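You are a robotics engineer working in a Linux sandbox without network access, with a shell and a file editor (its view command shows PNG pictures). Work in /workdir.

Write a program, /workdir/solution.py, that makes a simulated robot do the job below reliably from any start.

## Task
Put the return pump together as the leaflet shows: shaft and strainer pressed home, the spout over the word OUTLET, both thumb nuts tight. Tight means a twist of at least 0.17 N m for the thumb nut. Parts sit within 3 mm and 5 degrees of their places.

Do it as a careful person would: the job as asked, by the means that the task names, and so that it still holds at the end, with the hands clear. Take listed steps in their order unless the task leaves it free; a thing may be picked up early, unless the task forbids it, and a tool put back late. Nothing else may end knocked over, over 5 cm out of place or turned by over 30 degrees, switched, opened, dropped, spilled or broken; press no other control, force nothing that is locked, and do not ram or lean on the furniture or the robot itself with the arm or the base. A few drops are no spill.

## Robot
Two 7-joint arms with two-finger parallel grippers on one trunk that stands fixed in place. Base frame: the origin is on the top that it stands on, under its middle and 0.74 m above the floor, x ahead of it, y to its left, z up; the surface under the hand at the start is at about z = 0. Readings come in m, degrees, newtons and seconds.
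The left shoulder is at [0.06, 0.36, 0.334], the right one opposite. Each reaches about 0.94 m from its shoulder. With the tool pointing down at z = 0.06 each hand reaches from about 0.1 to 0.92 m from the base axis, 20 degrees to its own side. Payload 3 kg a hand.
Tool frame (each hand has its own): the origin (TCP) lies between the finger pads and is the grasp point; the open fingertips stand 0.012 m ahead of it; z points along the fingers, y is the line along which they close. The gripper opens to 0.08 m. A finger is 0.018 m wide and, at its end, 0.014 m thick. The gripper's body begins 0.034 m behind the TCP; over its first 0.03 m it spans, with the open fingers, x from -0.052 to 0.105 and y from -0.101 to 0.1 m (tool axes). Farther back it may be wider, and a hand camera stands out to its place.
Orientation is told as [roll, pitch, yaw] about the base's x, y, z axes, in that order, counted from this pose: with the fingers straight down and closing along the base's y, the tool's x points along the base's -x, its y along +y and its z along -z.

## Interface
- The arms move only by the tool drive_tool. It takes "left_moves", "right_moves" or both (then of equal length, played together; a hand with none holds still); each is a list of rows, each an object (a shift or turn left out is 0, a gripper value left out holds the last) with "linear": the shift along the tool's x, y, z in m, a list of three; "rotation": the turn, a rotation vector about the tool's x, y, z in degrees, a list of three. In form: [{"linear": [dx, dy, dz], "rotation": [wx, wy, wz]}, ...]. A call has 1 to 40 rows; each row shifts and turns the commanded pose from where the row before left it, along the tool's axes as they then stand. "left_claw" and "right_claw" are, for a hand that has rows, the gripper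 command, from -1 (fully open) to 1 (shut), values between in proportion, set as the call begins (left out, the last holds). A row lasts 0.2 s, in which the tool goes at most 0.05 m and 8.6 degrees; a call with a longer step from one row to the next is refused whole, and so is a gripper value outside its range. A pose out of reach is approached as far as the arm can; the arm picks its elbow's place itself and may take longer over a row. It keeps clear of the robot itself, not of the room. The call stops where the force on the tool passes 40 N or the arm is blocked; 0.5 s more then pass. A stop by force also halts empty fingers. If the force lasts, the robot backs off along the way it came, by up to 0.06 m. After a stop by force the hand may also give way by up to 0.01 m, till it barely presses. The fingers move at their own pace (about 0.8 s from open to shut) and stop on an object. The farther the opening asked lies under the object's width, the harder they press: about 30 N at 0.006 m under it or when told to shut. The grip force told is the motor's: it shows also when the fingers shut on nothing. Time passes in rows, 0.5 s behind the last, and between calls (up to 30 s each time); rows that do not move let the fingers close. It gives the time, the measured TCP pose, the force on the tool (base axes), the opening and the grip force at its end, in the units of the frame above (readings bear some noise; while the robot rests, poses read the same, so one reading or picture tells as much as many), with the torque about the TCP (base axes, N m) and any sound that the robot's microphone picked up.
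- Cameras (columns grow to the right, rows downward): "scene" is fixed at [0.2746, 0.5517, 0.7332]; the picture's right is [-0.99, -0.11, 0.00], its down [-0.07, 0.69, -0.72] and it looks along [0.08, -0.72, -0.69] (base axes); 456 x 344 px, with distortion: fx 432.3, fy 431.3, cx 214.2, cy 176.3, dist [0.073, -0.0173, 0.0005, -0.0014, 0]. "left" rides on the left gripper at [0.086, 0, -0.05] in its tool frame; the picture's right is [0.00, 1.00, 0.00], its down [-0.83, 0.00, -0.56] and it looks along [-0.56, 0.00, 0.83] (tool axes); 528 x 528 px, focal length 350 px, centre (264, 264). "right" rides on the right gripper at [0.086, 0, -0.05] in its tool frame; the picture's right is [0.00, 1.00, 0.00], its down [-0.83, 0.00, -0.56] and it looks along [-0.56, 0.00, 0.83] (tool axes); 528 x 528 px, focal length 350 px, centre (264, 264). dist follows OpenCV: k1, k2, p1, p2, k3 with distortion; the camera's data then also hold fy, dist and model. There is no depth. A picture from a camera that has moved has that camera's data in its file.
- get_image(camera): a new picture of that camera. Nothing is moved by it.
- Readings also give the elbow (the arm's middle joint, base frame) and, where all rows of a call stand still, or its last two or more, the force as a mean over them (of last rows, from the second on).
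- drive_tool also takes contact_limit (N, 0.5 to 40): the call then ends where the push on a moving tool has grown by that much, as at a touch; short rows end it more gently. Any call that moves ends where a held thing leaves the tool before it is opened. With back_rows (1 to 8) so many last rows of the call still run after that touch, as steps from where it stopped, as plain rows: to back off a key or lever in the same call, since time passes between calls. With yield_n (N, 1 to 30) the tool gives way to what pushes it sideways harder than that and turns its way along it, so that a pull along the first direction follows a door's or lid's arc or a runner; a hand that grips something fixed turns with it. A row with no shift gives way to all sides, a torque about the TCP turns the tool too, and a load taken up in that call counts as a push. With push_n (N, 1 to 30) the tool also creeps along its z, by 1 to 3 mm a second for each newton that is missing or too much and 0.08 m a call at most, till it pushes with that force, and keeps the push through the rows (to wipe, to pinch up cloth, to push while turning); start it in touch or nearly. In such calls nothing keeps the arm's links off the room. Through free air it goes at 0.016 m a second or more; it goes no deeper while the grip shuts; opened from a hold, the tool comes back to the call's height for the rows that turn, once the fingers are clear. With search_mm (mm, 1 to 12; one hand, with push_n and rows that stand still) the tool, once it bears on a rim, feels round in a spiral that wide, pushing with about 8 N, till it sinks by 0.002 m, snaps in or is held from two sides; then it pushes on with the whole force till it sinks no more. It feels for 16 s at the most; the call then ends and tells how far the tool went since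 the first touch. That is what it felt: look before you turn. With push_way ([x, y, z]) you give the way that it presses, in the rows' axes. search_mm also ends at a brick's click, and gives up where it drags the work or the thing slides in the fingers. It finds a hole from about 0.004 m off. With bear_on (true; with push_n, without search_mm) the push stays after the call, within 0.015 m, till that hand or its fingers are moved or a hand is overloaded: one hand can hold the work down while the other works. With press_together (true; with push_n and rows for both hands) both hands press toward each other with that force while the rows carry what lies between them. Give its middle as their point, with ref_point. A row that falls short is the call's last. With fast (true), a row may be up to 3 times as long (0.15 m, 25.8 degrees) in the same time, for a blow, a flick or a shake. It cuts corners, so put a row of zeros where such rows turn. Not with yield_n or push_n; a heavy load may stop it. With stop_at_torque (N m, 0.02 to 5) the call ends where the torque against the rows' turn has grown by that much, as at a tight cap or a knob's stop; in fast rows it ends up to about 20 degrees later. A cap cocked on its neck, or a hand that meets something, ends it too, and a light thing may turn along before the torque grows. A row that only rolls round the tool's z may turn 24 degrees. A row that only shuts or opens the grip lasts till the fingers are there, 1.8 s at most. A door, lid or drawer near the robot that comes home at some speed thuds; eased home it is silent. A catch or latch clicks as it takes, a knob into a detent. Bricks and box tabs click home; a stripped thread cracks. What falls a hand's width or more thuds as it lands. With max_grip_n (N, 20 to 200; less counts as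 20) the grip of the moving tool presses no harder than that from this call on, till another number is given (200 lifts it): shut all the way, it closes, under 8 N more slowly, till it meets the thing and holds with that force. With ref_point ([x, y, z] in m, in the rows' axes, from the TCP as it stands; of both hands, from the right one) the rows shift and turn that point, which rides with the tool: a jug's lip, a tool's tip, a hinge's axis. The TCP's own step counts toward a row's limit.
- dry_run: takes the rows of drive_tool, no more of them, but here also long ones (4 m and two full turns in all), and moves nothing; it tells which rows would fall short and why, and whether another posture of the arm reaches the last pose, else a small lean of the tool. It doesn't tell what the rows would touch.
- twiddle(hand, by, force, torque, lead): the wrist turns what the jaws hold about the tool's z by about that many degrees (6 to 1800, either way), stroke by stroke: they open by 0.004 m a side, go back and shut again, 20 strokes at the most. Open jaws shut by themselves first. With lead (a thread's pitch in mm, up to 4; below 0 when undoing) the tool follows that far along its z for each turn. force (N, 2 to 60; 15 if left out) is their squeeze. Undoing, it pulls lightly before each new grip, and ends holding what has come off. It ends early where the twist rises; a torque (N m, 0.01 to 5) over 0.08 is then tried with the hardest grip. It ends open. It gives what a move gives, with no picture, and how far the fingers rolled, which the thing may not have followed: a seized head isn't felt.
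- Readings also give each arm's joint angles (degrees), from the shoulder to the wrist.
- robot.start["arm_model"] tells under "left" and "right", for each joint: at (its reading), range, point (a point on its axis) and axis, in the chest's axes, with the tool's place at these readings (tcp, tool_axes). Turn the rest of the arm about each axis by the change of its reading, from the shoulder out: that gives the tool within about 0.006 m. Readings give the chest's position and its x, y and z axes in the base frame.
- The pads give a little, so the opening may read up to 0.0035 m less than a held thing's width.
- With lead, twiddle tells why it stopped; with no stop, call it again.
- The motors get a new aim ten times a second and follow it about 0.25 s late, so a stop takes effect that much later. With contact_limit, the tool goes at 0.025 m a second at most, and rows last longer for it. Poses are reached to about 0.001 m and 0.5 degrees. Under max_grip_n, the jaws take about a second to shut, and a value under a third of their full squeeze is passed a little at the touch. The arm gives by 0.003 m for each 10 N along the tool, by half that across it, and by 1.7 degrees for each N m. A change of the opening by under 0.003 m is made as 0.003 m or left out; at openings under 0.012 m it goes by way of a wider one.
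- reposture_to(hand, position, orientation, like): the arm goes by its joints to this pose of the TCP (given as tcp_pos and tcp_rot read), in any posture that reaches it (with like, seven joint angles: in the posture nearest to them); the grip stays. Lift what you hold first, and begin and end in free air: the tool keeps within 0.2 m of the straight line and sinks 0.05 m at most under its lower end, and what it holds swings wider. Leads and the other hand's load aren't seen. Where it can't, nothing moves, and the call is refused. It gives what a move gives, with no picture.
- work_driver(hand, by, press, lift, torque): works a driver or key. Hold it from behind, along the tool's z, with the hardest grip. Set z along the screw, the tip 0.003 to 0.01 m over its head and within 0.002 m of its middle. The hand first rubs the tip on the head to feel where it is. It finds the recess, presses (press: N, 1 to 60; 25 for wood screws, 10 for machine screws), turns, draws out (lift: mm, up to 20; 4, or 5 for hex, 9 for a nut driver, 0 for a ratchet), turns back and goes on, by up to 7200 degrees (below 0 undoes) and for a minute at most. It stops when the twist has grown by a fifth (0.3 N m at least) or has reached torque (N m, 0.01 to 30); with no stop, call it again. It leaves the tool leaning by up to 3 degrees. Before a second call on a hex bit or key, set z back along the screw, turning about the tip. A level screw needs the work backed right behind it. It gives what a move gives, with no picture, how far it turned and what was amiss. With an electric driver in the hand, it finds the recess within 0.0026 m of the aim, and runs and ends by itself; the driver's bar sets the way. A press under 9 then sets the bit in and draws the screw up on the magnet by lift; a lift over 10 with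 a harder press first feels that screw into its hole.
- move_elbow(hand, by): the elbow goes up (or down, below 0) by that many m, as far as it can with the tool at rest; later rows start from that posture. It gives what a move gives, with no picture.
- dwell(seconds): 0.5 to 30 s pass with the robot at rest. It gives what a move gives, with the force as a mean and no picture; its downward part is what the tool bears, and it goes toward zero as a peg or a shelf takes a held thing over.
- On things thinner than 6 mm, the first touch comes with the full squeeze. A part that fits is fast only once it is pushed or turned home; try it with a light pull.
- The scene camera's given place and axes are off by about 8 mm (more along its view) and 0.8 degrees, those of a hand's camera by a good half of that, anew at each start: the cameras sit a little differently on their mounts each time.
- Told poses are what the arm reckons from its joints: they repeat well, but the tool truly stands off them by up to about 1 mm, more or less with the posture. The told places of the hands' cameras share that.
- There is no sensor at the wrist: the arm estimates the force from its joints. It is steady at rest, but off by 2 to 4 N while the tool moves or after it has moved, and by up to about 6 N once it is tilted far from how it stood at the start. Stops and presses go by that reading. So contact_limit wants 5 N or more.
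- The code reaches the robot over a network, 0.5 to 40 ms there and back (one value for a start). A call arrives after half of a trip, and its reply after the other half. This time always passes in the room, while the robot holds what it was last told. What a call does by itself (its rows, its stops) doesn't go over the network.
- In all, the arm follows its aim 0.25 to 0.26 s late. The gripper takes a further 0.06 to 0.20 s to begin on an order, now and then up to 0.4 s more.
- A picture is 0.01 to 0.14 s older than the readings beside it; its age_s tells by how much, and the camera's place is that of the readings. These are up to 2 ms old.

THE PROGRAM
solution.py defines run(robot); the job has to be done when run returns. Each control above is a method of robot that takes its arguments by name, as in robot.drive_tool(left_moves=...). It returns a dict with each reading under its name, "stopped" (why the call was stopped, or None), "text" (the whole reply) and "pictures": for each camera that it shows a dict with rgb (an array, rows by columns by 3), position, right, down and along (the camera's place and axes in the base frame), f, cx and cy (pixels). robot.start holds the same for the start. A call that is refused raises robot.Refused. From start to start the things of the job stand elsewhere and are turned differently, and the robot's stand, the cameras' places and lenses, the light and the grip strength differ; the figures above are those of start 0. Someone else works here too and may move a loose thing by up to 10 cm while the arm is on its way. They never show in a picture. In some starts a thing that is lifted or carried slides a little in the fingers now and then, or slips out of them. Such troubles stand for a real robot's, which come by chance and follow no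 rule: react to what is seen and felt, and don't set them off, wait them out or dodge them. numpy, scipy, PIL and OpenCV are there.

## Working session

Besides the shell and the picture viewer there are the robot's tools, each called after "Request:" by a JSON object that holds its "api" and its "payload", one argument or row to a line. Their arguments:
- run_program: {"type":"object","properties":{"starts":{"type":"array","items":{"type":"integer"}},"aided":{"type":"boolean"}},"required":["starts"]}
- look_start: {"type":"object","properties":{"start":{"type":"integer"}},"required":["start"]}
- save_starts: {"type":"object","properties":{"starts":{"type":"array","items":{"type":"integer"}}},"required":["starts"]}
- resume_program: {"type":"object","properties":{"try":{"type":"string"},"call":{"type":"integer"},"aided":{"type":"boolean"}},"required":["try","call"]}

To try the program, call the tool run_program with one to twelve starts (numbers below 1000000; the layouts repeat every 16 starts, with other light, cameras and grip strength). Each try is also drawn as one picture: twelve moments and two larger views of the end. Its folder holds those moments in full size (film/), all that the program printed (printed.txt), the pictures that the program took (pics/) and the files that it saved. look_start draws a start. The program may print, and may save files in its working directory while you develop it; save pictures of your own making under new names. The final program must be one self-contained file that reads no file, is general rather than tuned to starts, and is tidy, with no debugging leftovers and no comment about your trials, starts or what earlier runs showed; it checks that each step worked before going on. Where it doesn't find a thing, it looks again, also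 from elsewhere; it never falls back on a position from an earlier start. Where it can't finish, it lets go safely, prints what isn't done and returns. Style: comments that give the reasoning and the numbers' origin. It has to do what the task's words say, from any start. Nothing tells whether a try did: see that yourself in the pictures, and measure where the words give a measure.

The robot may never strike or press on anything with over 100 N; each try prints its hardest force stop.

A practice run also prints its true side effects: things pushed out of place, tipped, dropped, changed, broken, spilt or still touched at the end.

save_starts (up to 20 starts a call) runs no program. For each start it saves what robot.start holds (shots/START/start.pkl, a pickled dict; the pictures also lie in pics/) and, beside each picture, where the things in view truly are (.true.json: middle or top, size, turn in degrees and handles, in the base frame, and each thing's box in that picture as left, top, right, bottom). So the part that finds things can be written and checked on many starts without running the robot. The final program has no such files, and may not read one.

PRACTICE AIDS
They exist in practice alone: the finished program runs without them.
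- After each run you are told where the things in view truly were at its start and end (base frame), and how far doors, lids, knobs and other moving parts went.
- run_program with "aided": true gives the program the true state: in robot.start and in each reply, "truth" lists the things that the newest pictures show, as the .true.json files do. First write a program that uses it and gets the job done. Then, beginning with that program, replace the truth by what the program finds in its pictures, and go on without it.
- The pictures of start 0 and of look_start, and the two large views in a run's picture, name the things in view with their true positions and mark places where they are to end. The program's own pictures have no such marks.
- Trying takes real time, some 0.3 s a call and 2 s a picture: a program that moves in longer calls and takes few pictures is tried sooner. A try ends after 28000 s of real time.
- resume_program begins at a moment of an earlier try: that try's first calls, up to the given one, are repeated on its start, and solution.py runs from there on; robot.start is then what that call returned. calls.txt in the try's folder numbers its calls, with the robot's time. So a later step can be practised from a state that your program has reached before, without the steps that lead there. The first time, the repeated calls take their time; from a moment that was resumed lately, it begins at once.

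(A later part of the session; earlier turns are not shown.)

```bash
cd /workdir && cp src/g_plan.py keep/g_plan_wall_grips.py && cp keep/src_088/g_plan.py src/ && diff -rq src keep/src_088; sed -n 1,420p solution.py
```

```text
"""Put the return pump together as its leaflet shows.

The order is shaft, impeller, seal ring, cover, both thumb nuts, strainer. The hand cameras look over
the bench, and measured outlines of the things are fitted to the pictures. Each part is taken by the
hand that reaches it best, seen in that hand together with the pump, felt into its seat, and seen
there before the next one is begun. A part that has been moved, or has slipped, is looked for again.
"""
import collections
import copy
import itertools
import re

import cv2
import numpy as np
from scipy.spatial.transform import Rotation

HANDS = ("left", "right")
EX, EY, EZ = np.eye(3)
MM = 0.001


class Trouble(Exception):
    """A step did not work; the text says what was seen or felt."""


# ------------------------------------------------------------------ geometry
# Poses are 4 x 4 matrices in the base frame, lengths in m, angles in degrees.

POINTING_DOWN = np.diag([-1.0, 1.0, -1.0])  # the tool's axes at [0, 0, 0]


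def unit(v):
    return v / np.maximum(np.linalg.norm(v, axis=-1, keepdims=True), 1e-12)


def length(v):
    return np.linalg.norm(v, axis=-1)


def turn(axis, degrees):
    """Rotation matrices about one axis, for one angle or an array of them."""
    angle = np.radians(np.asarray(degrees, float))[..., None, None]
    cross = np.cross(np.eye(3), axis)
    return np.eye(3) + np.sin(angle) * cross + (1 - np.cos(angle)) * (cross @ cross)


def pose(position=(0, 0, 0), axes=np.eye(3)):
    matrix = np.eye(4)
    matrix[:3, :3], matrix[:3, 3] = axes, position
    return matrix


def shifted(matrix, by):
    return pose(matrix[:3, 3] + by, matrix[:3, :3])


def apply(matrix, points):
    return np.asarray(points) @ matrix[:3, :3].T + matrix[:3, 3]


def inverse(matrix):
    return pose(-matrix[:3, :3].T @ matrix[:3, 3], matrix[:3, :3].T)


def rotvec(axes):
    return Rotation.from_matrix(axes).as_rotvec(degrees=True)


def from_rotvec(vector):
    return Rotation.from_rotvec(vector, degrees=True).as_matrix()


def angle_between(a, b):
    return np.degrees(np.arctan2(length(np.cross(a, b)), np.dot(a, b)))


def heading(v):
    return np.degrees(np.arctan2(v[1], v[0]))


def wrapped(degrees):
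    return (degrees + 180) % 360 - 180


def apart(a, b):
    """The distance and the angle between two poses."""
    return length(a[:3, 3] - b[:3, 3]), length(rotvec(a[:3, :3].T @ b[:3, :3]))


def between(a, b, share):
    """The pose that lies this share of the way from a to b."""
    axes = a[:3, :3] @ from_rotvec(share * rotvec(a[:3, :3].T @ b[:3, :3]))
    return pose(a[:3, 3] + share * (b[:3, 3] - a[:3, 3]), axes)


class Convex:
    """An obstacle bounded by planes. Near its edges the distance comes out too small, which is safe."""

    def __init__(self, frame, normals, offsets, top=0.0):
        self.top = top
        self.normals = np.asarray(normals, float) @ frame[:3, :3].T
        self.offsets = np.asarray(offsets, float) + self.normals @ frame[:3, 3]

    @classmethod
    def around(cls, frame, points, more_normals=()):
        """The hull of some points, bounded in 26 directions."""
        normals = [n for n in itertools.product((-1, 0, 1), repeat=3) if any(n)]
        normals = unit(np.array(normals + list(more_normals), float))
        return cls(frame, normals, (np.asarray(points) @ normals.T).max(0), apply(frame, points)[:, 2].max())

    @classmethod
    def box(cls, frame, low, high):
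        return cls.around(frame, list(itertools.product(*zip(low, high))))

    @classmethod
    def round(cls, frame, profile, sides=8):
        """A body of revolution with this outline of (radius, height) pairs."""
        turns = turn(EZ, np.arange(sides) * 360 / sides)
        (wide, low), (narrow, high) = profile[:2]
        return cls.around(frame, np.vstack([turns @ (radius, 0, z) for radius, z in profile]),
                          turns @ (high - low, 0, wide - narrow))

    def distance(self, points):
        return (points @ self.normals.T - self.offsets).max(-1)


# ------------------------------------------------------------------ the arms
# Link lengths, read from the joint points in robot.start["arm_model"].
UPPER_ARM, FOREARM, ELBOW_OFFSET, WRIST_OFFSET, WRIST_TO_TCP = 0.316, 0.384, 0.0825, 0.088, 0.207

# Balls that cover the right arm: (link, centre in that link's frame, radius), sized from pictures of it
# and from how near dry_run lets the other arm come. Link 0 is the foot, with its origin at the shoulder;
# link 7 is the tool.
BALLS = [(0, (0, 0, -0.30), 0.085), (0, (-0.07, 0, -0.31), 0.095), (0, (0, 0, -0.23), 0.07),
         (0, (0, 0, -0.16), 0.065), (0, (0, 0, -0.09), 0.07),
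         (1, (0, -0.062, 0), 0.078), (1, (0, 0.062, 0), 0.078),
         (2, (0, 0, 0.09), 0.068), (2, (0, 0, 0.16), 0.062), (2, (0, 0, 0.23), 0.062),
         (3, (0, -0.05, 0), 0.062), (3, (0, 0.05, 0), 0.062),
         (5, (0, 0, -0.30), 0.062), (5, (0, 0, -0.23), 0.06), (5, (0, 0.02, -0.16), 0.055),
         (5, (0, 0.065, -0.11), 0.04), (5, (0, 0.075, -0.06), 0.042), (5, (0, 0.07, 0), 0.055),
         (6, (0, 0, 0), 0.055), (6, (-0.088, 0, -0.03), 0.055), (6, (-0.088, 0, 0.02), 0.052),
         (7, (0, 0, -0.135), 0.05), (7, (-0.04, 0.045, -0.12), 0.033), (7, (-0.04, -0.045, -0.12), 0.033),
         (7, (0, -0.07, -0.068), 0.04), (7, (0, -0.025, -0.068), 0.042),
         (7, (0, 0.025, -0.068), 0.042), (7, (0, 0.07, -0.068), 0.04),
         (7, (-0.036, 0, -0.058), 0.03), (7, (0.052, 0, -0.075), 0.018), (7, (0.092, 0, -0.056), 0.026),
         (7, (0, -0.035, -0.012), 0.026), (7, (0, 0.035, -0.012), 0.026)]
BALL_LINK = np.array([ball[0] for ball in BALLS])
BALL_CENTRE = np.array([ball[1] for ball in BALLS], float)
BALL_RADIUS = np.array([ball[2] for ball in BALLS])
BALL_IS_HAND = (BALL_LINK == 7) & (BALL_CENTRE[:, 2] > -0.1)


def box_skin(low, high, spacing):
    """Points on the faces of a box."""
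    ticks = [np.linspace(a, b, int(np.ceil((b - a) / spacing)) + 1) for a, b in zip(low, high)]
    points = np.array(list(itertools.product(*ticks)))
    return points[(np.isclose(points, low) | np.isclose(points, high)).any(1)]


# The gripper's body, the lump on its back and its camera, in the tool's frame.
HAND_BOXES = [box_skin((-0.022, -0.102, -0.1), (0.022, 0.102, -0.034), 0.018),
              box_skin((-0.052, -0.02, -0.1), (0.03, 0.02, -0.036), 0.018),
              box_skin((0.072, -0.016, -0.075), (0.108, 0.016, -0.036), 0.018)]
HAND_SKIN = np.vstack(HAND_BOXES)
# A finger is 18 mm wide, 14 mm thick at its tip and 26 mm at its root.
FINGER = np.vstack([box_skin((-0.009, 0, -0.012), (0.009, 0.014, 0.012), 0.004),
                    box_skin((-0.011, 0.002, -0.034), (0.011, 0.026, -0.022), 0.012)])


def finger_skin(opening):
    """Points on both fingers."""
    finger = FINGER + EY * opening / 2
    return np.vstack([finger, finger * (1, -1, 1)])


class Arm:
    """Forward and inverse kinematics of one arm, in the joint angles that the robot tells."""

    def __init__(self, hand, start):
        model = start["arm_model"][hand]
        self.shoulder = np.array(model["point"][0]) + start["chest position"]
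        self.low, self.high = np.array(model["range"]).T
        mirror = np.sign(model["axis"][0][2])  # the left arm is the right one's mirror image
        self.sign = np.array([mirror, 1, mirror, 1, mirror, 1, mirror])
        self.centres = BALL_CENTRE * (1, mirror, 1)

    def frames(self, joints):
        """Axes and origins of links 0 to 7, for rows of joint angles."""
        q = np.atleast_2d(joints) * self.sign
        axes = [np.broadcast_to(np.eye(3), (len(q), 3, 3))]
        for k in range(7):
            axes.append(axes[-1] @ turn(EY if k % 2 else EZ, q[:, k]))
        shoulder = np.broadcast_to(self.shoulder, (len(q), 3))
        elbow = shoulder + axes[3] @ (ELBOW_OFFSET, 0, UPPER_ARM)
        wrist = elbow + axes[4] @ (-ELBOW_OFFSET, 0, FOREARM)
        tcp = wrist + axes[6] @ (-WRIST_OFFSET, 0, WRIST_TO_TCP)
        return np.stack(axes, 1), np.stack([shoulder] * 3 + [elbow] * 2 + [wrist] * 2 + [tcp], 1)

    def tool(self, joints):
        axes, origins = self.frames(joints)
        return pose(origins[0, 7], axes[0, 7])

    def balls(self, joints):
        axes, origins = self.frames(joints)
        return origins[:, BALL_LINK] + np.einsum("nbij,bj->nbi", axes[:, BALL_LINK], self.centres)

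    def slack(self, joints):
        """How far each posture is from its nearest joint stop."""
        return np.minimum(joints - self.low, self.high - joints).min(-1)

    def postures(self, tool, step=4.0):
        """Postures that reach a pose: with the last joint fixed, the others follow in closed form."""
        q7 = np.arange(self.low[6], self.high[6], step) * self.sign[6]
        axes6 = tool[:3, :3] @ turn(EZ, -q7)
        to_shoulder = self.shoulder - (tool[:3, 3] - axes6 @ (-WRIST_OFFSET, 0, WRIST_TO_TCP))
        upper, fore = np.hypot(UPPER_ARM, ELBOW_OFFSET), np.hypot(FOREARM, ELBOW_OFFSET)
        straight = np.arctan2(ELBOW_OFFSET, UPPER_ARM) + np.arctan2(ELBOW_OFFSET, FOREARM)
        found = []
        with np.errstate(invalid="ignore"):
            # The distance from wrist to shoulder sets the elbow's bend.
            cosine = (length(to_shoulder) ** 2 - upper ** 2 - fore ** 2) / (2 * upper * fore)
            q4 = np.degrees(straight + np.arccos(cosine))
            v4 = -turn(EY, -q4) @ (ELBOW_OFFSET, 0, UPPER_ARM) - (-ELBOW_OFFSET, 0, FOREARM)
            v6 = np.einsum("nji,nj->ni", axes6, to_shoulder)
            # That same line, seen from links 4 and 6, sets the two joints between them.
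            spread = np.arccos(v4[:, 2] / np.hypot(v6[:, 0], v6[:, 2]))
            for wrist_side in (1, -1):
                q6 = np.degrees(np.arctan2(-v6[:, 0], v6[:, 2]) + wrist_side * spread)
                v5 = np.einsum("nij,nj->ni", turn(EY, q6), v6)
                q5 = np.degrees(np.arctan2(0, v4[:, 0]) - np.arctan2(v5[:, 1], v5[:, 0]))
                axes3 = axes6 @ turn(EY, -q6) @ turn(EZ, -q5) @ turn(EY, -q4)
                for side in (1, -1):
                    q1 = np.degrees(np.arctan2(side * axes3[:, 1, 2], side * axes3[:, 0, 2]))
                    q2 = side * np.degrees(np.arccos(np.clip(axes3[:, 2, 2], -1, 1)))
                    q3 = np.degrees(np.arctan2(side * axes3[:, 2, 1], -side * axes3[:, 2, 0]))
                    found.append(np.c_[q1, q2, q3, q4, q5, q6, q7])
        joints = np.vstack(found) * self.sign
        joints = joints[np.isfinite(joints).all(1)]
        joints = self.low + (joints - self.low) % 360
        return joints[self.slack(joints) > 0]

    def jacobian(self, joints):
        axes, origins = self.frames(joints)
        about = np.stack([axes[:, k + 1, :, 1 if k % 2 else 2] for k in range(7)], 1) * self.sign[:, None]
        through = origins[:, [0, 0, 0, 4, 5, 5, 7]]
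        return np.concatenate([np.cross(about, origins[:, 7:] - through), about], 2).transpose(0, 2, 1)

    def nearby(self, joints, tool):
        """The postures next to the given ones that reach a pose; NaN where there is none."""
        joints = np.atleast_2d(joints).astype(float)
        for _ in range(6):
            axes, origins = self.frames(joints)
            twist = np.radians(rotvec(tool[:3, :3] @ axes[:, 7].transpose(0, 2, 1)))
            miss = np.c_[tool[:3, 3] - origins[:, 7], twist]
            jacobian = self.jacobian(joints)
            square = jacobian @ jacobian.transpose(0, 2, 1) + 1e-5 * np.eye(6)
            step = jacobian.transpose(0, 2, 1) @ np.linalg.solve(square, miss[..., None])
            joints = joints + np.clip(np.degrees(step[..., 0]), -20, 20)
        joints[length(miss) > 0.002] = np.nan
        return joints


# ------------------------------------------------------------------ moving without knocking things
OPEN = 0.08  # the gripper's full opening
STILL = {"linear": [0, 0, 0], "rotation": [0, 0, 0]}
NO_LOAD = np.zeros((0, 3))
# The trunk as the hand cameras show it: a round foot, a bracket and a pole that leans back by 7 degrees.
TRUNK = [Convex.round(pose(), ((0.049, 0), (0.049, 0.055), (0.04, 0.09))),
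         Convex.box(pose(), (-0.135, -0.026, 0.088), (0.072, 0.026, 0.108)),
         Convex.box(pose((-0.012, 0, 0.1), turn(EY, -7)), (-0.022, -0.022, 0), (0.022, 0.022, 1.0))]
# The robot keeps a hand out of a cone round each arm's foot; dry_run tells its size.
FEET = [Convex.round(pose((0.06, side * 0.36, 0)), ((0.102, 0), (0.089, 0.14)), 24) for side in (1, -1)]
# A wall stands behind the bench, beyond the leaflet.
WALL = Convex(pose(), [-EX], [-0.78])
# Folded out to its own side, an arm leaves the whole work area to the other one.
PARKED = np.array([-95.0, -15, 0, 125, 0, 70, 0])
# A posture in the middle of the work area, with all joints far from their stops.
READY = np.array([35.0, 10, 0, 125, 0, 45, -45])
# Loose parts stand up to 92 mm tall and may have been moved, so free travel stays above them.
TRAVEL_FLOOR = 0.095
TRAVEL_MARGIN = 0.025
# The robot keeps its own distance from itself: a little in straight moves, more when it changes posture.
OWN_MARGIN, REPOSTURE_MARGIN = 0.01, 0.022
# Pairs of balls of one arm that can meet.
_near, _far = np.meshgrid(np.arange(len(BALLS)), np.arange(len(BALLS)), indexing="ij")
_can_meet = (((BALL_LINK[_near] <= 2) & (BALL_LINK[_far] >= 5) & (BALL_CENTRE[_far, 2] > -0.2))
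             | (np.isin(BALL_LINK[_near], (3, 5)) & (BALL_CENTRE[_near, 2] < -0.1) & BALL_IS_HAND[_far]))
SELF_PAIRS = _near[_can_meet], _far[_can_meet]


def other(hand):
    return HANDS[1 - HANDS.index(hand)]


def shortfall(value, wanted):
    """0 from the wanted value on, rising to 1 where nothing is left."""
    return np.clip(1 - value / wanted, 0, None) ** 2


class Mover:
    """Both arms, the obstacles known so far, and the robot's latest readings."""

    def __init__(self, robot):
        self.robot = robot
        self.now = dict(robot.start)
        self.arms = {hand: Arm(hand, robot.start) for hand in HANDS}
        self.obstacles = {}  # name: Convex pieces
        self.load = dict.fromkeys(HANDS, NO_LOAD)  # points of a held part, tool frame
        self.carry_floor = TRAVEL_FLOOR  # the level that clears all loose things but the one to be carried
        self.aim = dict.fromkeys(HANDS)  # the commanded pose of each tool, where it is known
        self.trail = dict.fromkeys(HANDS, ())  # the waypoints of each arm's last travel
        self.setbacks = []  # (hand, tool pose) of grips and seats that did not work out
        self.sounds = []  # of catches: "snap" as one takes, "pop" as it lets go
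        self.random = np.random.default_rng(0)

    def call(self, control, **arguments):
        try:
            reply = getattr(self.robot, control)(**arguments)
        except self.robot.Refused as refusal:
            raise Trouble(f"{control} was refused: {refusal}") from refusal
        self.now = {**{name: value for name, value in self.now.items() if "mean" not in name}, **reply}
        self.sounds += re.findall("snap|pop", str(reply.get("heard", "")))
        return reply

    def tool(self, hand):
        axes = Rotation.from_euler("xyz", self.now[hand + "_tcp_rot"], degrees=True).as_matrix()
        return pose(self.now[hand + "_tcp_pos"], axes @ POINTING_DOWN)

    def joints(self, hand):
        return np.array(self.now[hand + "_joint angles"], float)

    def gap(self, hand):
        return self.now[hand + "_finger_gap"]

    def force(self, hand):
        """The mean force on the tool at rest, which is steady; a move that ends with resting rows tells it too."""
        if hand + "_mean force" not in self.now:
            self.drive(hand, [STILL] * 3)
        return np.array(self.now[hand + "_mean force"], float)

    # -- clearances

    def pieces(self, skip=()):
        return [piece for name, pieces in self.obstacles.items() if name not in skip for piece in pieces] + [WALL]

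    def floor(self, hand):
        """A part is carried no higher than it has to be: the farther it falls if it slips, the farther it rolls."""
        return self.carry_floor if len(self.load[hand]) else TRAVEL_FLOOR

    def hand_room(self, tool, opening, skip=()):
        """Clearance of the gripper's body, and of its fingers, which may come close to the table."""
        rooms = []
        for skin, lift in ((HAND_SKIN, 0.0), (finger_skin(opening), 0.01)):
            points = apply(tool, skin)
            rooms += [points[:, 2].min() + lift] + [p.distance(points).min() for p in self.pieces(skip)]
            rooms += [p.distance(points).min() - 4 * MM for p in TRUNK]
            rooms += [p.distance(points).min() + lift for p in FEET]
        return min(rooms)

    def arm_room(self, hand, joints, travelling=True, neighbour=None, own_margin=REPOSTURE_MARGIN):
        """Clearance of each posture; at work the gripper itself is left to hand_room."""
        arm = self.arms[hand]
        balls = arm.balls(joints)
        near, far = SELF_PAIRS
        room = (length(balls[:, near] - balls[:, far]) - BALL_RADIUS[near] - BALL_RADIUS[far]).min(1)
        moving = BALL_LINK > 0
        centres, radii, is_hand = balls[:, moving], BALL_RADIUS[moving], BALL_IS_HAND[moving]
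        if len(self.load[hand]):
            axes, origins = arm.frames(joints)
            held = origins[:, 7:] + self.load[hand] @ axes[:, 7].transpose(0, 2, 1)
            fixed = BALL_LINK <= 2
            room = np.minimum(room, (length(held[:, :, None] - balls[:, None, fixed])
                                     - BALL_RADIUS[fixed]).min((1, 2)))
            centres = np.concatenate([centres, held], 1)
            radii, is_hand = np.r_[radii, np.zeros(held.shape[1])], np.r_[is_hand, np.ones(held.shape[1], bool)]
        others = self.arms[other(hand)].balls(self.joints(other(hand)) if neighbour is None else neighbour)[0]
        room = np.minimum(room, (length(centres[:, :, None] - others) - radii[:, None] - BALL_RADIUS).min((1, 2)))
        if not travelling:
            centres, radii = centres[:, ~is_hand], radii[~is_hand]
        for piece in TRUNK:
            room = np.minimum(room, (piece.distance(centres) - radii).min(1))
        room = room - own_margin
        floor = self.floor(hand) - TRAVEL_MARGIN if travelling else 0.0
        room = np.minimum(room, (centres[..., 2] - floor - radii).min(1))
        for piece in self.pieces():
            room = np.minimum(room, (piece.distance(centres) - radii).min(1))
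        return room

    def best_posture(self, hand, tools, start=None):
        """Cost and posture at the first of some poses that the arm is to pass in straight lines."""
        arm, neighbour = self.arms[hand], self.parked(other(hand), tools[-1][:3, 3])
        joints = arm.postures(tools[-1], step=6.0)
        joints = joints[arm.slack(joints) > 3]
        cost = np.zeros(len(joints))
        for k, tool in enumerate(tools[::-1]):
            if k and len(joints):
                joints = arm.nearby(joints, tool)
                reached = np.nan_to_num(arm.slack(joints), nan=-1) > 3
                joints, cost = joints[reached], cost[reached]
            if not len(joints):
                return np.inf, None
            room = self.arm_room(hand, joints, k == len(tools) - 1, neighbour, OWN_MARGIN)
            # Near a singular posture the arm follows straight lines badly and misjudges forces.
            agility = np.linalg.svd(arm.jacobian(joints) * np.array([1, 1, 1, 0.3, 0.3, 0.3])[:, None])[1][:, -1]
            here = 6 * shortfall(room, 0.04) + 4 * shortfall(arm.slack(joints), 22) + 6 * shortfall(agility, 0.07)
            joints, cost = joints[room > 0.004], np.maximum(cost, here)[room > 0.004]
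        if not len(joints):
            return np.inf, None
        # Prefer the elbow up, as the robot itself does, and a short way there.
        start = self.joints(hand) if start is None else start
        cost = cost + (joints[:, 2] / 90) ** 2 + (joints[:, 1] / 120) ** 2 + np.abs(joints - start).max(1) / 300
        return cost.min(), joints[cost.argmin()]

    # -- travel in joint space

    def path(self, hand, goal):
        """Joint waypoints with clear straight ways between them."""
        ends = np.array([self.joints(hand), goal])
        end_room = self.arm_room(hand, ends)
```

```bash
cd /workdir && sed -n 421,860p solution.py
```

```text
        def clear(a, b, grace=0.0):
            way = np.linspace(a, b, int(np.abs(b - a).max() / 2) + 2)
            # The margin builds up gradually from an end that is itself close to something.
            from_ends = np.abs(way[:, None] - ends).max(2)
            wanted = np.minimum(TRAVEL_MARGIN, (end_room - 0.003 + from_ends * 0.0006).min(1))
            return (self.arm_room(hand, way) >= wanted - grace).all()

        corners = self.any_path(hand, ends, clear)
        return self.drawn_low(hand, [ends[0]] + corners, clear)[1:] if len(self.load[hand]) else corners

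    def drawn_low(self, hand, corners, clear):
        """Make a way lower and shorter, by ever smaller random changes to its corners that keep it clear."""
        arm = self.arms[hand]
        way = np.linspace(*corners, 3) if len(corners) == 2 else np.array(corners)

        def burden(ways):
            tcp = arm.frames(np.linspace(ways[:, :-1], ways[:, 1:], 7).reshape(-1, 7))[1][:, 7]
            tcp = tcp.reshape(7, len(ways), -1, 3)
            aloft = (length(np.diff(tcp, axis=0)) * (tcp[1:, ..., 2] + tcp[:-1, ..., 2]) / 2).sum((0, 2))
            return aloft + length(np.diff(ways, axis=1)).sum(1) / 10000  # needless turns of the joints count a little

        for spread in np.geomspace(25, 3, 16):
            ways = np.repeat(way[None], 120, 0)
            ways[1:, 1:-1] += self.random.normal(size=ways[1:, 1:-1].shape) * spread * self.random.random((119, 1, 7))
            burdens = burden(ways)
            better = (burdens < burdens[0]) & (arm.slack(ways[:, 1:-1]).min(1) > 5)
            trials = ways[better][burdens[better].argsort()[:8]]
            way = next((trial for trial in trials if all(map(clear, trial, trial[1:]))), way)
        return list(way)

    def any_path(self, hand, ends, clear):
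        """The direct way, else a low detour, else a way between two growing trees."""
        arm, (start, goal) = self.arms[hand], ends
        if clear(start, goal):
            return [goal]
        detours = start + self.random.uniform(0.1, 0.9, (400, 1)) * (goal - start)
        detours += self.random.normal(size=(400, 7)) * np.linspace(3, 30, 400)[:, None]
        detours = detours[(arm.slack(detours) > 5) & (self.arm_room(hand, detours) > TRAVEL_MARGIN)]
        effort = length(detours[:, None] - ends).sum(1) + 300 * arm.frames(detours)[1][:, 7, 2]
        for detour in detours[effort.argsort()[:80]]:
            if clear(start, detour) and clear(detour, goal):
                return [detour, goal]
        trees = [[[start]], [[goal]]]  # each branch lists the waypoints from its root
        # The way that led into a narrow place also leads out of it, though the arm stands a degree or two beside it.
        for point in self.trail[hand][::-1]:
            if clear(trees[0][-1][-1], point, grace=6 * MM):
                trees[0].append(trees[0][-1] + [point])
        for attempt in range(900):
            grown, facing = trees[attempt % 2], trees[1 - attempt % 2]
            aim = self.random.normal(ends[attempt % 2] * 0.5 + ends.mean(0) * 0.5, 25 + attempt / 10)
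            aim = np.clip(aim, arm.low + 8, arm.high - 8)
            branch = min(grown, key=lambda b: length(b[-1] - aim))
            point = branch[-1] + (aim - branch[-1]) * min(1, self.random.uniform(15, 70) / length(aim - branch[-1]))
            if not clear(branch[-1], point):
                continue
            grown.append(branch + [point])
            partner = min(facing, key=lambda b: length(b[-1] - point))
            if clear(point, partner[-1]):
                way = grown[-1] + partner[::-1]
                way = way[::-1] if attempt % 2 else way
                short, k = [], 0
                while k < len(way) - 1:
                    k = next(j for j in range(len(way) - 1, k, -1) if j == k + 1 or clear(way[k], way[j]))
                    short.append(way[k])
                return short
        raise Trouble(f"no clear way for the {hand} arm")

    def travel(self, hand, goal):
        """Go to a posture, in legs so short that the robot takes each by the direct way that was checked."""
        corners = self.path(hand, goal)
        self.trail[hand] = [self.joints(hand)] + corners[:-1]
        for corner in corners:
            start = self.joints(hand)
            if np.abs(corner - start).max() > 1:
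                for joints in np.linspace(start, corner, int(np.abs(corner - start).max() / 50) + 2)[1:]:
                    self.leg(hand, joints)

    def leg(self, hand, joints, halve=2):
        """Rows carry a part gently, but only reposture_to also sets the elbow; each stands in for the other."""
        arm = self.arms[hand]
        tools = [arm.tool(q) for q in np.linspace(self.joints(hand), joints, 5)[1:]]
        elbow_up = max(abs(self.joints(hand)[2]), abs(joints[2])) < 60  # else rows stray from the checked postures
        if len(self.load[hand]) and elbow_up and self.in_reach(hand, *tools):
            self.glide(hand, *tools, step=0.02)
            if np.abs(self.joints(hand) - joints).max() < 12:
                return
        angles = Rotation.from_matrix(tools[-1][:3, :3] @ POINTING_DOWN).as_euler("xyz", degrees=True)
        try:
            reply = self.call("reposture_to", hand=hand, position=tools[-1][:3, 3].tolist(),
                              orientation=angles.tolist(), like=joints.tolist())
        except Trouble:
            if halve and np.abs(self.joints(hand) - joints).max() > 15:
                self.leg(hand, (self.joints(hand) + joints) / 2, halve - 1)
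                return self.leg(hand, joints, halve - 1)
            reply = self.glide(hand, tools[-1])
        self.aim[hand] = None if reply["stopped"] else tools[-1]
        if reply["stopped"] or np.abs(self.joints(hand) - joints).max() > 35:
            raise Trouble(f"the {hand} arm did not arrive: {reply['stopped']}")

    def parked(self, hand, point):
        """The posture in which this arm is least in the way of work at a point: turned right away from it."""
        here, way = self.joints(hand), (point - self.arms[hand].shoulder)[:2] * (1, self.arms[hand].sign[0])
        folded = here[0] < -75 and np.abs(here - PARKED)[1:].max() < 20
        if len(self.load[hand]) or (folded and length(way) > 0.33):
            return here  # with a part in its hand, too, it stays where it is
        return PARKED if length(way) > 0.33 else np.r_[np.clip(heading(way) - 180, -150, -80), PARKED[1:]]

    def make_way(self, hand, point):
        """Park the other arm, so that this one can work at a point."""
        goal = self.parked(other(hand), point)
        if np.abs(self.joints(other(hand)) - goal).max() > 20:
            self.travel(other(hand), goal)

    def go(self, hand, way):
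        """Bring a hand to the first of some poses, in a posture from which it can pass through the others."""
        try:
            self.make_way(hand, way[-1][:3, 3])
            joints = self.best_posture(hand, way)[1]
            if joints is None:
                raise Trouble(f"the {hand} arm has no posture for that")
            self.travel(hand, joints)
        except Trouble:
            self.setbacks.append((hand, way[-1]))
            raise

    # -- straight moves

    def commanded(self, hand):
        """Rows count from the commanded pose, which friction and contact keep a little off the true one."""
        return self.tool(hand) if self.aim[hand] is None else self.aim[hand]

    def rows(self, hand, targets, step):
        """The robot rounds each row to 0.1 mm, so what one row loses by that is made up in the next."""
        rows, start = [], self.commanded(hand)
        here = start
        for target in targets:
            distance, angle = apart(start, target)
            count = int(max(distance / step, angle / 8) - 0.01) + 1
            for k in range(1, count + 1):
                move = inverse(here) @ between(start, target, k / count)
                linear, rotation = move[:3, 3].round(4), rotvec(move[:3, :3]).round(1)
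                rows.append({"linear": linear.tolist(), "rotation": rotation.tolist()})
                here = here @ pose(linear, from_rotvec(rotation))
            start = target
        return rows

    def drive(self, hand, rows, opening=None, **options):
        if opening is not None:
            options[hand + "_claw"] = float(np.clip(1 - 2 * opening / OPEN, -1, 1))
        reply = self.call("drive_tool", **{hand + "_moves": rows}, **options)
        if reply["stopped"] or "push_n" in options or "out of reach" in reply["text"]:
            self.aim[hand] = None
        elif self.aim[hand] is not None:
            for row in rows:
                self.aim[hand] = self.aim[hand] @ pose(row["linear"], from_rotvec(row["rotation"]))
        return reply

    def line(self, hand, *targets, step=0.025, rest=0, **options):
        """Go through some poses in straight lines, unless something stops the hand."""
        self.aim[hand] = self.commanded(hand)
        rows = self.rows(hand, targets, step) + [STILL] * rest
        for first in range(0, len(rows), 40):
            reply = self.drive(hand, rows[first:first + 40], **options)
            if self.aim[hand] is None:
                break
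        return reply

    def glide(self, hand, *targets, **options):
        """A straight move that is to meet nothing."""
        reply = self.line(hand, *targets, **options)
        if reply["stopped"] or length((self.tool(hand) - targets[-1])[:3, 3]) > 6 * MM:
            self.aim[hand] = None
            raise Trouble(f"the {hand} hand did not arrive: {reply['stopped'] or 'out of reach'}")
        return reply

    def in_reach(self, hand, *targets):
        rows = self.rows(hand, targets, 0.04)
        return len(rows) <= 40 and "fall short" not in self.call("dry_run", **{hand + "_moves": rows})["text"]

    def fingers(self, hand, opening, **options):
        return self.drive(hand, [STILL], opening, **options)


# ------------------------------------------------------------------ shapes, for finding things by their outlines
# A tone weighs log red, green and blue so that a material stands out from what is around it.
# Only differences across an edge are used, so the light and a camera's colour cast drop out.
WHITE, BLACK, BLUE, ORANGE, WOOD, PAPER = range(6)
TONES = np.array([[1.2, 1.2, 1.2], [-0.7, -0.7, -0.7], [-1.6, 0, 1.6], [2.2, -2.2, 0], [3.5, 0, -3.5],
                  [4.5, 1, -3.5]], np.float32)
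NO_TONE = -1
SHADED = -2  # an upright white face, which may look just like the bench


def circle(radius, z, spacing):
    """Points and tangents of a circle about the z axis."""
    count = max(16, int(2 * np.pi * radius / spacing))
    axes = turn(EZ, np.arange(count) * 360 / count)
    return axes[:, :, 0] * radius + EZ * z, axes[:, :, 1]


def segment(a, b, spacing):
    """Points and tangents of a straight edge, short of its corners."""
    count = max(2, int(length(b - a) / spacing))
    return np.linspace(a, b, count + 2)[1:-1], np.tile(unit(b - a), (count, 1))


def slab(eye, rays, low, high):
    """Where rays enter and leave the space between two parallel planes."""
    rays = np.where(np.abs(rays) < 1e-12, 1e-12, rays)
    a, b = (low - eye) / rays, (high - eye) / rays
    return np.minimum(a, b), np.maximum(a, b)


class Cylinder:
    """A cylinder about the z axis of its frame; sizes in mm."""

    def __init__(self, tone, diameter, bottom, top, at=(0, 0, 0), axes=np.eye(3)):
        self.tone, self.frame = tone, pose(np.array(at) * MM, axes)
        self.radius, self.bottom, self.top = diameter * MM / 2, bottom * MM, top * MM
        self.corners = np.vstack([circle(self.radius, z, 1)[0] for z in (self.bottom, self.top)])

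    def edges(self, eye, spacing):
        lines = [circle(self.radius, z, spacing) for z in (self.bottom, self.top)]
        if length(eye[:2]) > self.radius:
            for side in (1, -1):
                grazed = heading(eye) + side * np.degrees(np.arccos(self.radius / length(eye[:2])))
                foot = turn(EZ, grazed) @ EX * self.radius
                lines.append(segment(foot + EZ * self.bottom, foot + EZ * self.top, spacing))
        return lines

    def hit(self, eye, rays):
        a, b = (rays[:, :2] ** 2).sum(1) + 1e-18, rays[:, :2] @ eye[:2]
        square = b * b - a * (eye[:2] @ eye[:2] - self.radius ** 2)
        root = np.sqrt(np.maximum(square, 0))
        enter, leave = slab(eye[2], rays[:, 2], self.bottom, self.top)
        enter, leave = np.maximum(enter, (-b - root) / a), np.minimum(leave, (-b + root) / a)
        return np.where((square > 0) & (enter < leave), enter, np.inf)


class Block:
    """A box; sizes in mm."""

    def __init__(self, tone, size, bottom, top, at=(0, 0, 0), axes=np.eye(3)):
        self.tone, self.frame = tone, pose(np.array(at) * MM, axes)
        self.low = np.array([-size[0] / 2, -size[1] / 2, bottom]) * MM
        self.high = np.array([size[0] / 2, size[1] / 2, top]) * MM
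        self.corners = np.array(list(itertools.product(*zip(self.low, self.high))))

    def edges(self, eye, spacing):
        return [segment(a, b, spacing) for a, b in itertools.combinations(self.corners, 2) if (a != b).sum() == 1]

    def hit(self, eye, rays):
        enter, leave = slab(eye, rays, self.low, self.high)
        return np.where(enter.max(1) < leave.min(1), enter.max(1), np.inf)


class Torus:
    """A ring of round section about the z axis; sizes in mm."""

    def __init__(self, tone, diameter, thickness, z=0):
        self.tone, self.frame = tone, pose((0, 0, z * MM))
        self.radius, self.tube = diameter * MM / 2, thickness * MM / 2
        self.corners = np.vstack([circle(self.radius + self.tube, z, 1)[0] for z in (-self.tube, self.tube)])

    def edges(self, eye, spacing):
        core, tangents = circle(self.radius, 0, spacing)
        sideways = unit(np.cross(tangents, core - eye)) * self.tube
        return [(core + sideways, tangents), (core - sideways, tangents)]

    def hit(self, eye, rays):
        core = circle(self.radius, 0, self.tube / 2)[0] - eye
        along = rays @ core.T
        return np.where((core ** 2).sum(1) - along ** 2 < self.tube ** 2, along, np.inf).min(1)


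class Shape:
    """Solids, and marks: the rims of holes and steps, which show within one material."""

    def __init__(self, *solids, marks=(), screens=(), ends=()):
        self.solids, self.marks, self.screens = list(solids), list(marks), list(screens)
        self.on_its_side = Shape(*solids, *ends) if ends else self
        self.by_tone = True
        self.corners = np.vstack([apply(solid.frame, solid.corners) for solid in solids])
        self.middle = (self.corners.min(0) + self.corners.max(0)) / 2

    def among(self, screen, where, by_tone=True):
        """The same shape, partly hidden by another one that has this pose in its frame.

        Seen from the side, against anything at all, its tones tell nothing and only its edges count.
        """
        shape = Shape(*self.solids, marks=self.marks, screens=joined((screen, where)).solids)
        shape.by_tone = by_tone
        return shape

    def by_edges(self):
        """The same shape, to be known by its edges alone."""
        shape = Shape(*self.solids, marks=self.marks, ends=self.on_its_side.solids[len(self.solids):])
        shape.by_tone = shape.on_its_side.by_tone = False
        return shape

    def first_hit(self, eye, points):
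        """Distance and tone of what the eye sees towards each point."""
        rays, solids = unit(points - eye), self.solids + self.screens
        hits = np.array([solid.hit(apply(inverse(solid.frame), eye), rays @ solid.frame[:3, :3]) for solid in solids])
        tones = np.array([solid.tone for solid in solids])[hits.argmin(0)]
        return hits.min(0), np.where(np.isfinite(hits.min(0)), tones, NO_TONE)

    def outline(self, eye, spacing):
        """Visible edge points, the direction out of the material at each, and that material's tone."""
        points, tangents, tones = [], [], []
        for solid in self.solids:
            for line, along in solid.edges(apply(inverse(solid.frame), eye), spacing):
                points.append(apply(solid.frame, line))
                tangents.append(along @ solid.frame[:3, :3].T)
                tones.append(np.full(len(line), solid.tone))
        for diameter, centre in self.marks:
            line, along = circle(diameter * MM / 2, 0, spacing)
            points.append(line + np.array(centre) * MM)
            tangents.append(along)
            tones.append(np.full(len(line), NO_TONE))
        points, tones = np.vstack(points), np.concatenate(tones)
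        outward = unit(np.cross(np.vstack(tangents), points - eye))
        # Look just past each edge on both sides: it shows where its own material ends there.
        distance = length(points - eye)
        far_a, tone_a = self.first_hit(eye, points + 0.15 * MM * outward)
        far_b, tone_b = self.first_hit(eye, points - 0.15 * MM * outward)
        in_front = np.maximum(far_a, far_b) > distance - 1.0 * MM
        shows = (tones == NO_TONE) | ((tone_a != tone_b) & ((tone_a == tones) | (tone_b == tones)))
        outward = np.where((tone_a == tones)[:, None], -outward, outward)
        keep = in_front & shows
        return points[keep], outward[keep], np.where(self.by_tone & (tones >= 0), tones, NO_TONE)[keep]


def joined(*placed):
    """One shape out of (shape, pose) pairs; marks need the poses to be upright."""
    solids, marks = [], []
    for shape, where in placed:
        for solid in shape.solids:
            solids.append(copy.copy(solid))
            solids[-1].frame = where @ solid.frame
        marks += [(diameter, apply(where, np.array(centre) * MM) / MM) for diameter, centre in shape.marks]
    return Shape(*solids, marks=marks)


# ------------------------------------------------------------------ pictures
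# Where a hand's camera is meant to sit; its axes are the picture's right, down and the line of sight.
CAMERA_ON_TOOL = pose((0.086, 0, -0.05), turn(EY, -34.3) @ turn(EZ, 90))


def viewpoint(target, distance, azimuth, elevation):
    """The tool pose whose camera looks at a target, towards that azimuth and that far below level."""
    along, right = turn(EZ, azimuth) @ turn(EY, elevation) @ EX, turn(EZ, azimuth) @ EY
    eye = pose(np.asarray(target) - distance * along, np.c_[right, np.cross(along, right), along])
    return eye @ inverse(CAMERA_ON_TOOL)


class Mount:
    """How far a hand's camera truly sits off its told place; all its pictures share this."""

    def __init__(self):
        self.forget()

    def forget(self):
        self.error, self.known = np.eye(4), False


class View:
    """A hand camera's picture, with what is known to be in the way."""

    def __init__(self, picture, mount, tool, opening, limbs):
        left, _, right = np.linalg.svd(np.c_[picture["right"], picture["down"], picture["along"]])
        self.told, self.mount, self.tool = pose(picture["position"], left @ right), mount, tool
        self.focal, self.centre = picture["f"], np.array([picture["cx"], picture["cy"]]) - 0.5
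        self.rgb = cv2.GaussianBlur(np.asarray(picture["rgb"], np.float32), (0, 0), 0.6)
        self.log = np.log(self.rgb + 6)  # the offset keeps the grain of dark areas from counting
        self.size = self.rgb.shape[0]
        self.fingers = [apply(tool, points) for points in np.split(finger_skin(opening), 2)]
        self.limbs, self.slopes = limbs, None

    def coarse(self, factor):
        """The same picture with larger pixels, in which a rough guess of a big thing already matches."""
        small = copy.copy(self)
        small.size = self.size // factor
        whole = self.rgb[:small.size * factor, :small.size * factor]
        small.rgb = cv2.resize(whole, (small.size, small.size), interpolation=cv2.INTER_AREA)
        small.log, small.slopes = np.log(small.rgb + 6), None
        small.focal, small.centre = self.focal / factor, (self.centre + 0.5) / factor - 0.5
        return small

    @property
    def eye(self):
        return self.told @ self.mount.error

    def project(self, points):
        local = apply(inverse(self.eye), points)
        return local[..., :2] / np.maximum(local[..., 2:], 0.01) * self.focal + self.centre

    def pixel_size(self, point):
        """What a pixel covers at a point; for one far outside the picture, about what it would cover inside."""
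        local = apply(inverse(self.eye), point)
        return max(local[2], length(local) / 2, 0.01) / self.focal

    def onto_level(self, pixels, z):
        """Where the rays through some pixels meet a level plane."""
        flat = (np.asarray(pixels, float) - self.centre) / self.focal
        rays = np.concatenate([flat, np.ones_like(flat[..., :1])], -1) @ self.eye[:3, :3].T
        return self.eye[:3, 3] + rays * (z - self.eye[2, 3]) / np.minimum(rays[..., 2:], -0.05)

    def sample(self, image, pixels):
        """Values of an image between its pixels."""
        flat = np.asarray(pixels, np.float32).reshape(-1, 1, 2)
        values = [cv2.remap(image, flat[k:k + 30000], None, cv2.INTER_LINEAR, borderMode=cv2.BORDER_REPLICATE)
                  for k in range(0, len(flat), 30000)]
        return np.concatenate(values or [[]]).reshape(pixels.shape[:-1] + image.shape[2:])

    def free(self, blockers=(), within=np.inf):
        """1 where no finger hides the picture, nor an arm or other blocker nearer than a distance."""
        mask = np.zeros((self.size, self.size), np.float32)
        mask[2:-2, 2:-2] = 1
        for points in self.fingers + [p for p in self.limbs + list(blockers)
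                                      if length(p - self.eye[:3, 3]).min() < within]:
            ahead = points[apply(inverse(self.eye), points)[:, 2] > 0.02]
            if len(ahead) > 2:
                cv2.fillConvexPoly(mask, cv2.convexHull(self.project(ahead).round().astype(np.int32)), 0)
        return cv2.erode(mask, np.ones((3, 3)), iterations=int(self.focal * (0.007 if self.mount.known else 0.014)))

    def outline(self, shape, where, spacing):
        """A shape's edges here: points in space, pixels, outward normals in the picture, and tones."""
        spacing = spacing * self.pixel_size(apply(where, shape.middle))
        shape = shape.on_its_side if abs(where[2, 2]) < 0.5 else shape
        points, outward, tones = shape.outline(apply(inverse(where), self.eye[:3, 3]), spacing)
        points, outward = apply(where, points), outward @ where[:3, :3].T
        pixels = self.project(points)
        along = self.project(points + MM * np.cross(outward, unit(points - self.eye[:3, 3]))) - pixels
        normals = unit(along[:, ::-1] * (1, -1))
        normals *= np.sign((normals * (self.project(points + MM * outward) - pixels)).sum(1))[:, None]
        return points, pixels, normals, tones

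    def contrast(self, pixels, normals, tones, inside=1.3, outside=2.0):
        """From -1 to 1: how plainly each material ends at these pixels."""
```

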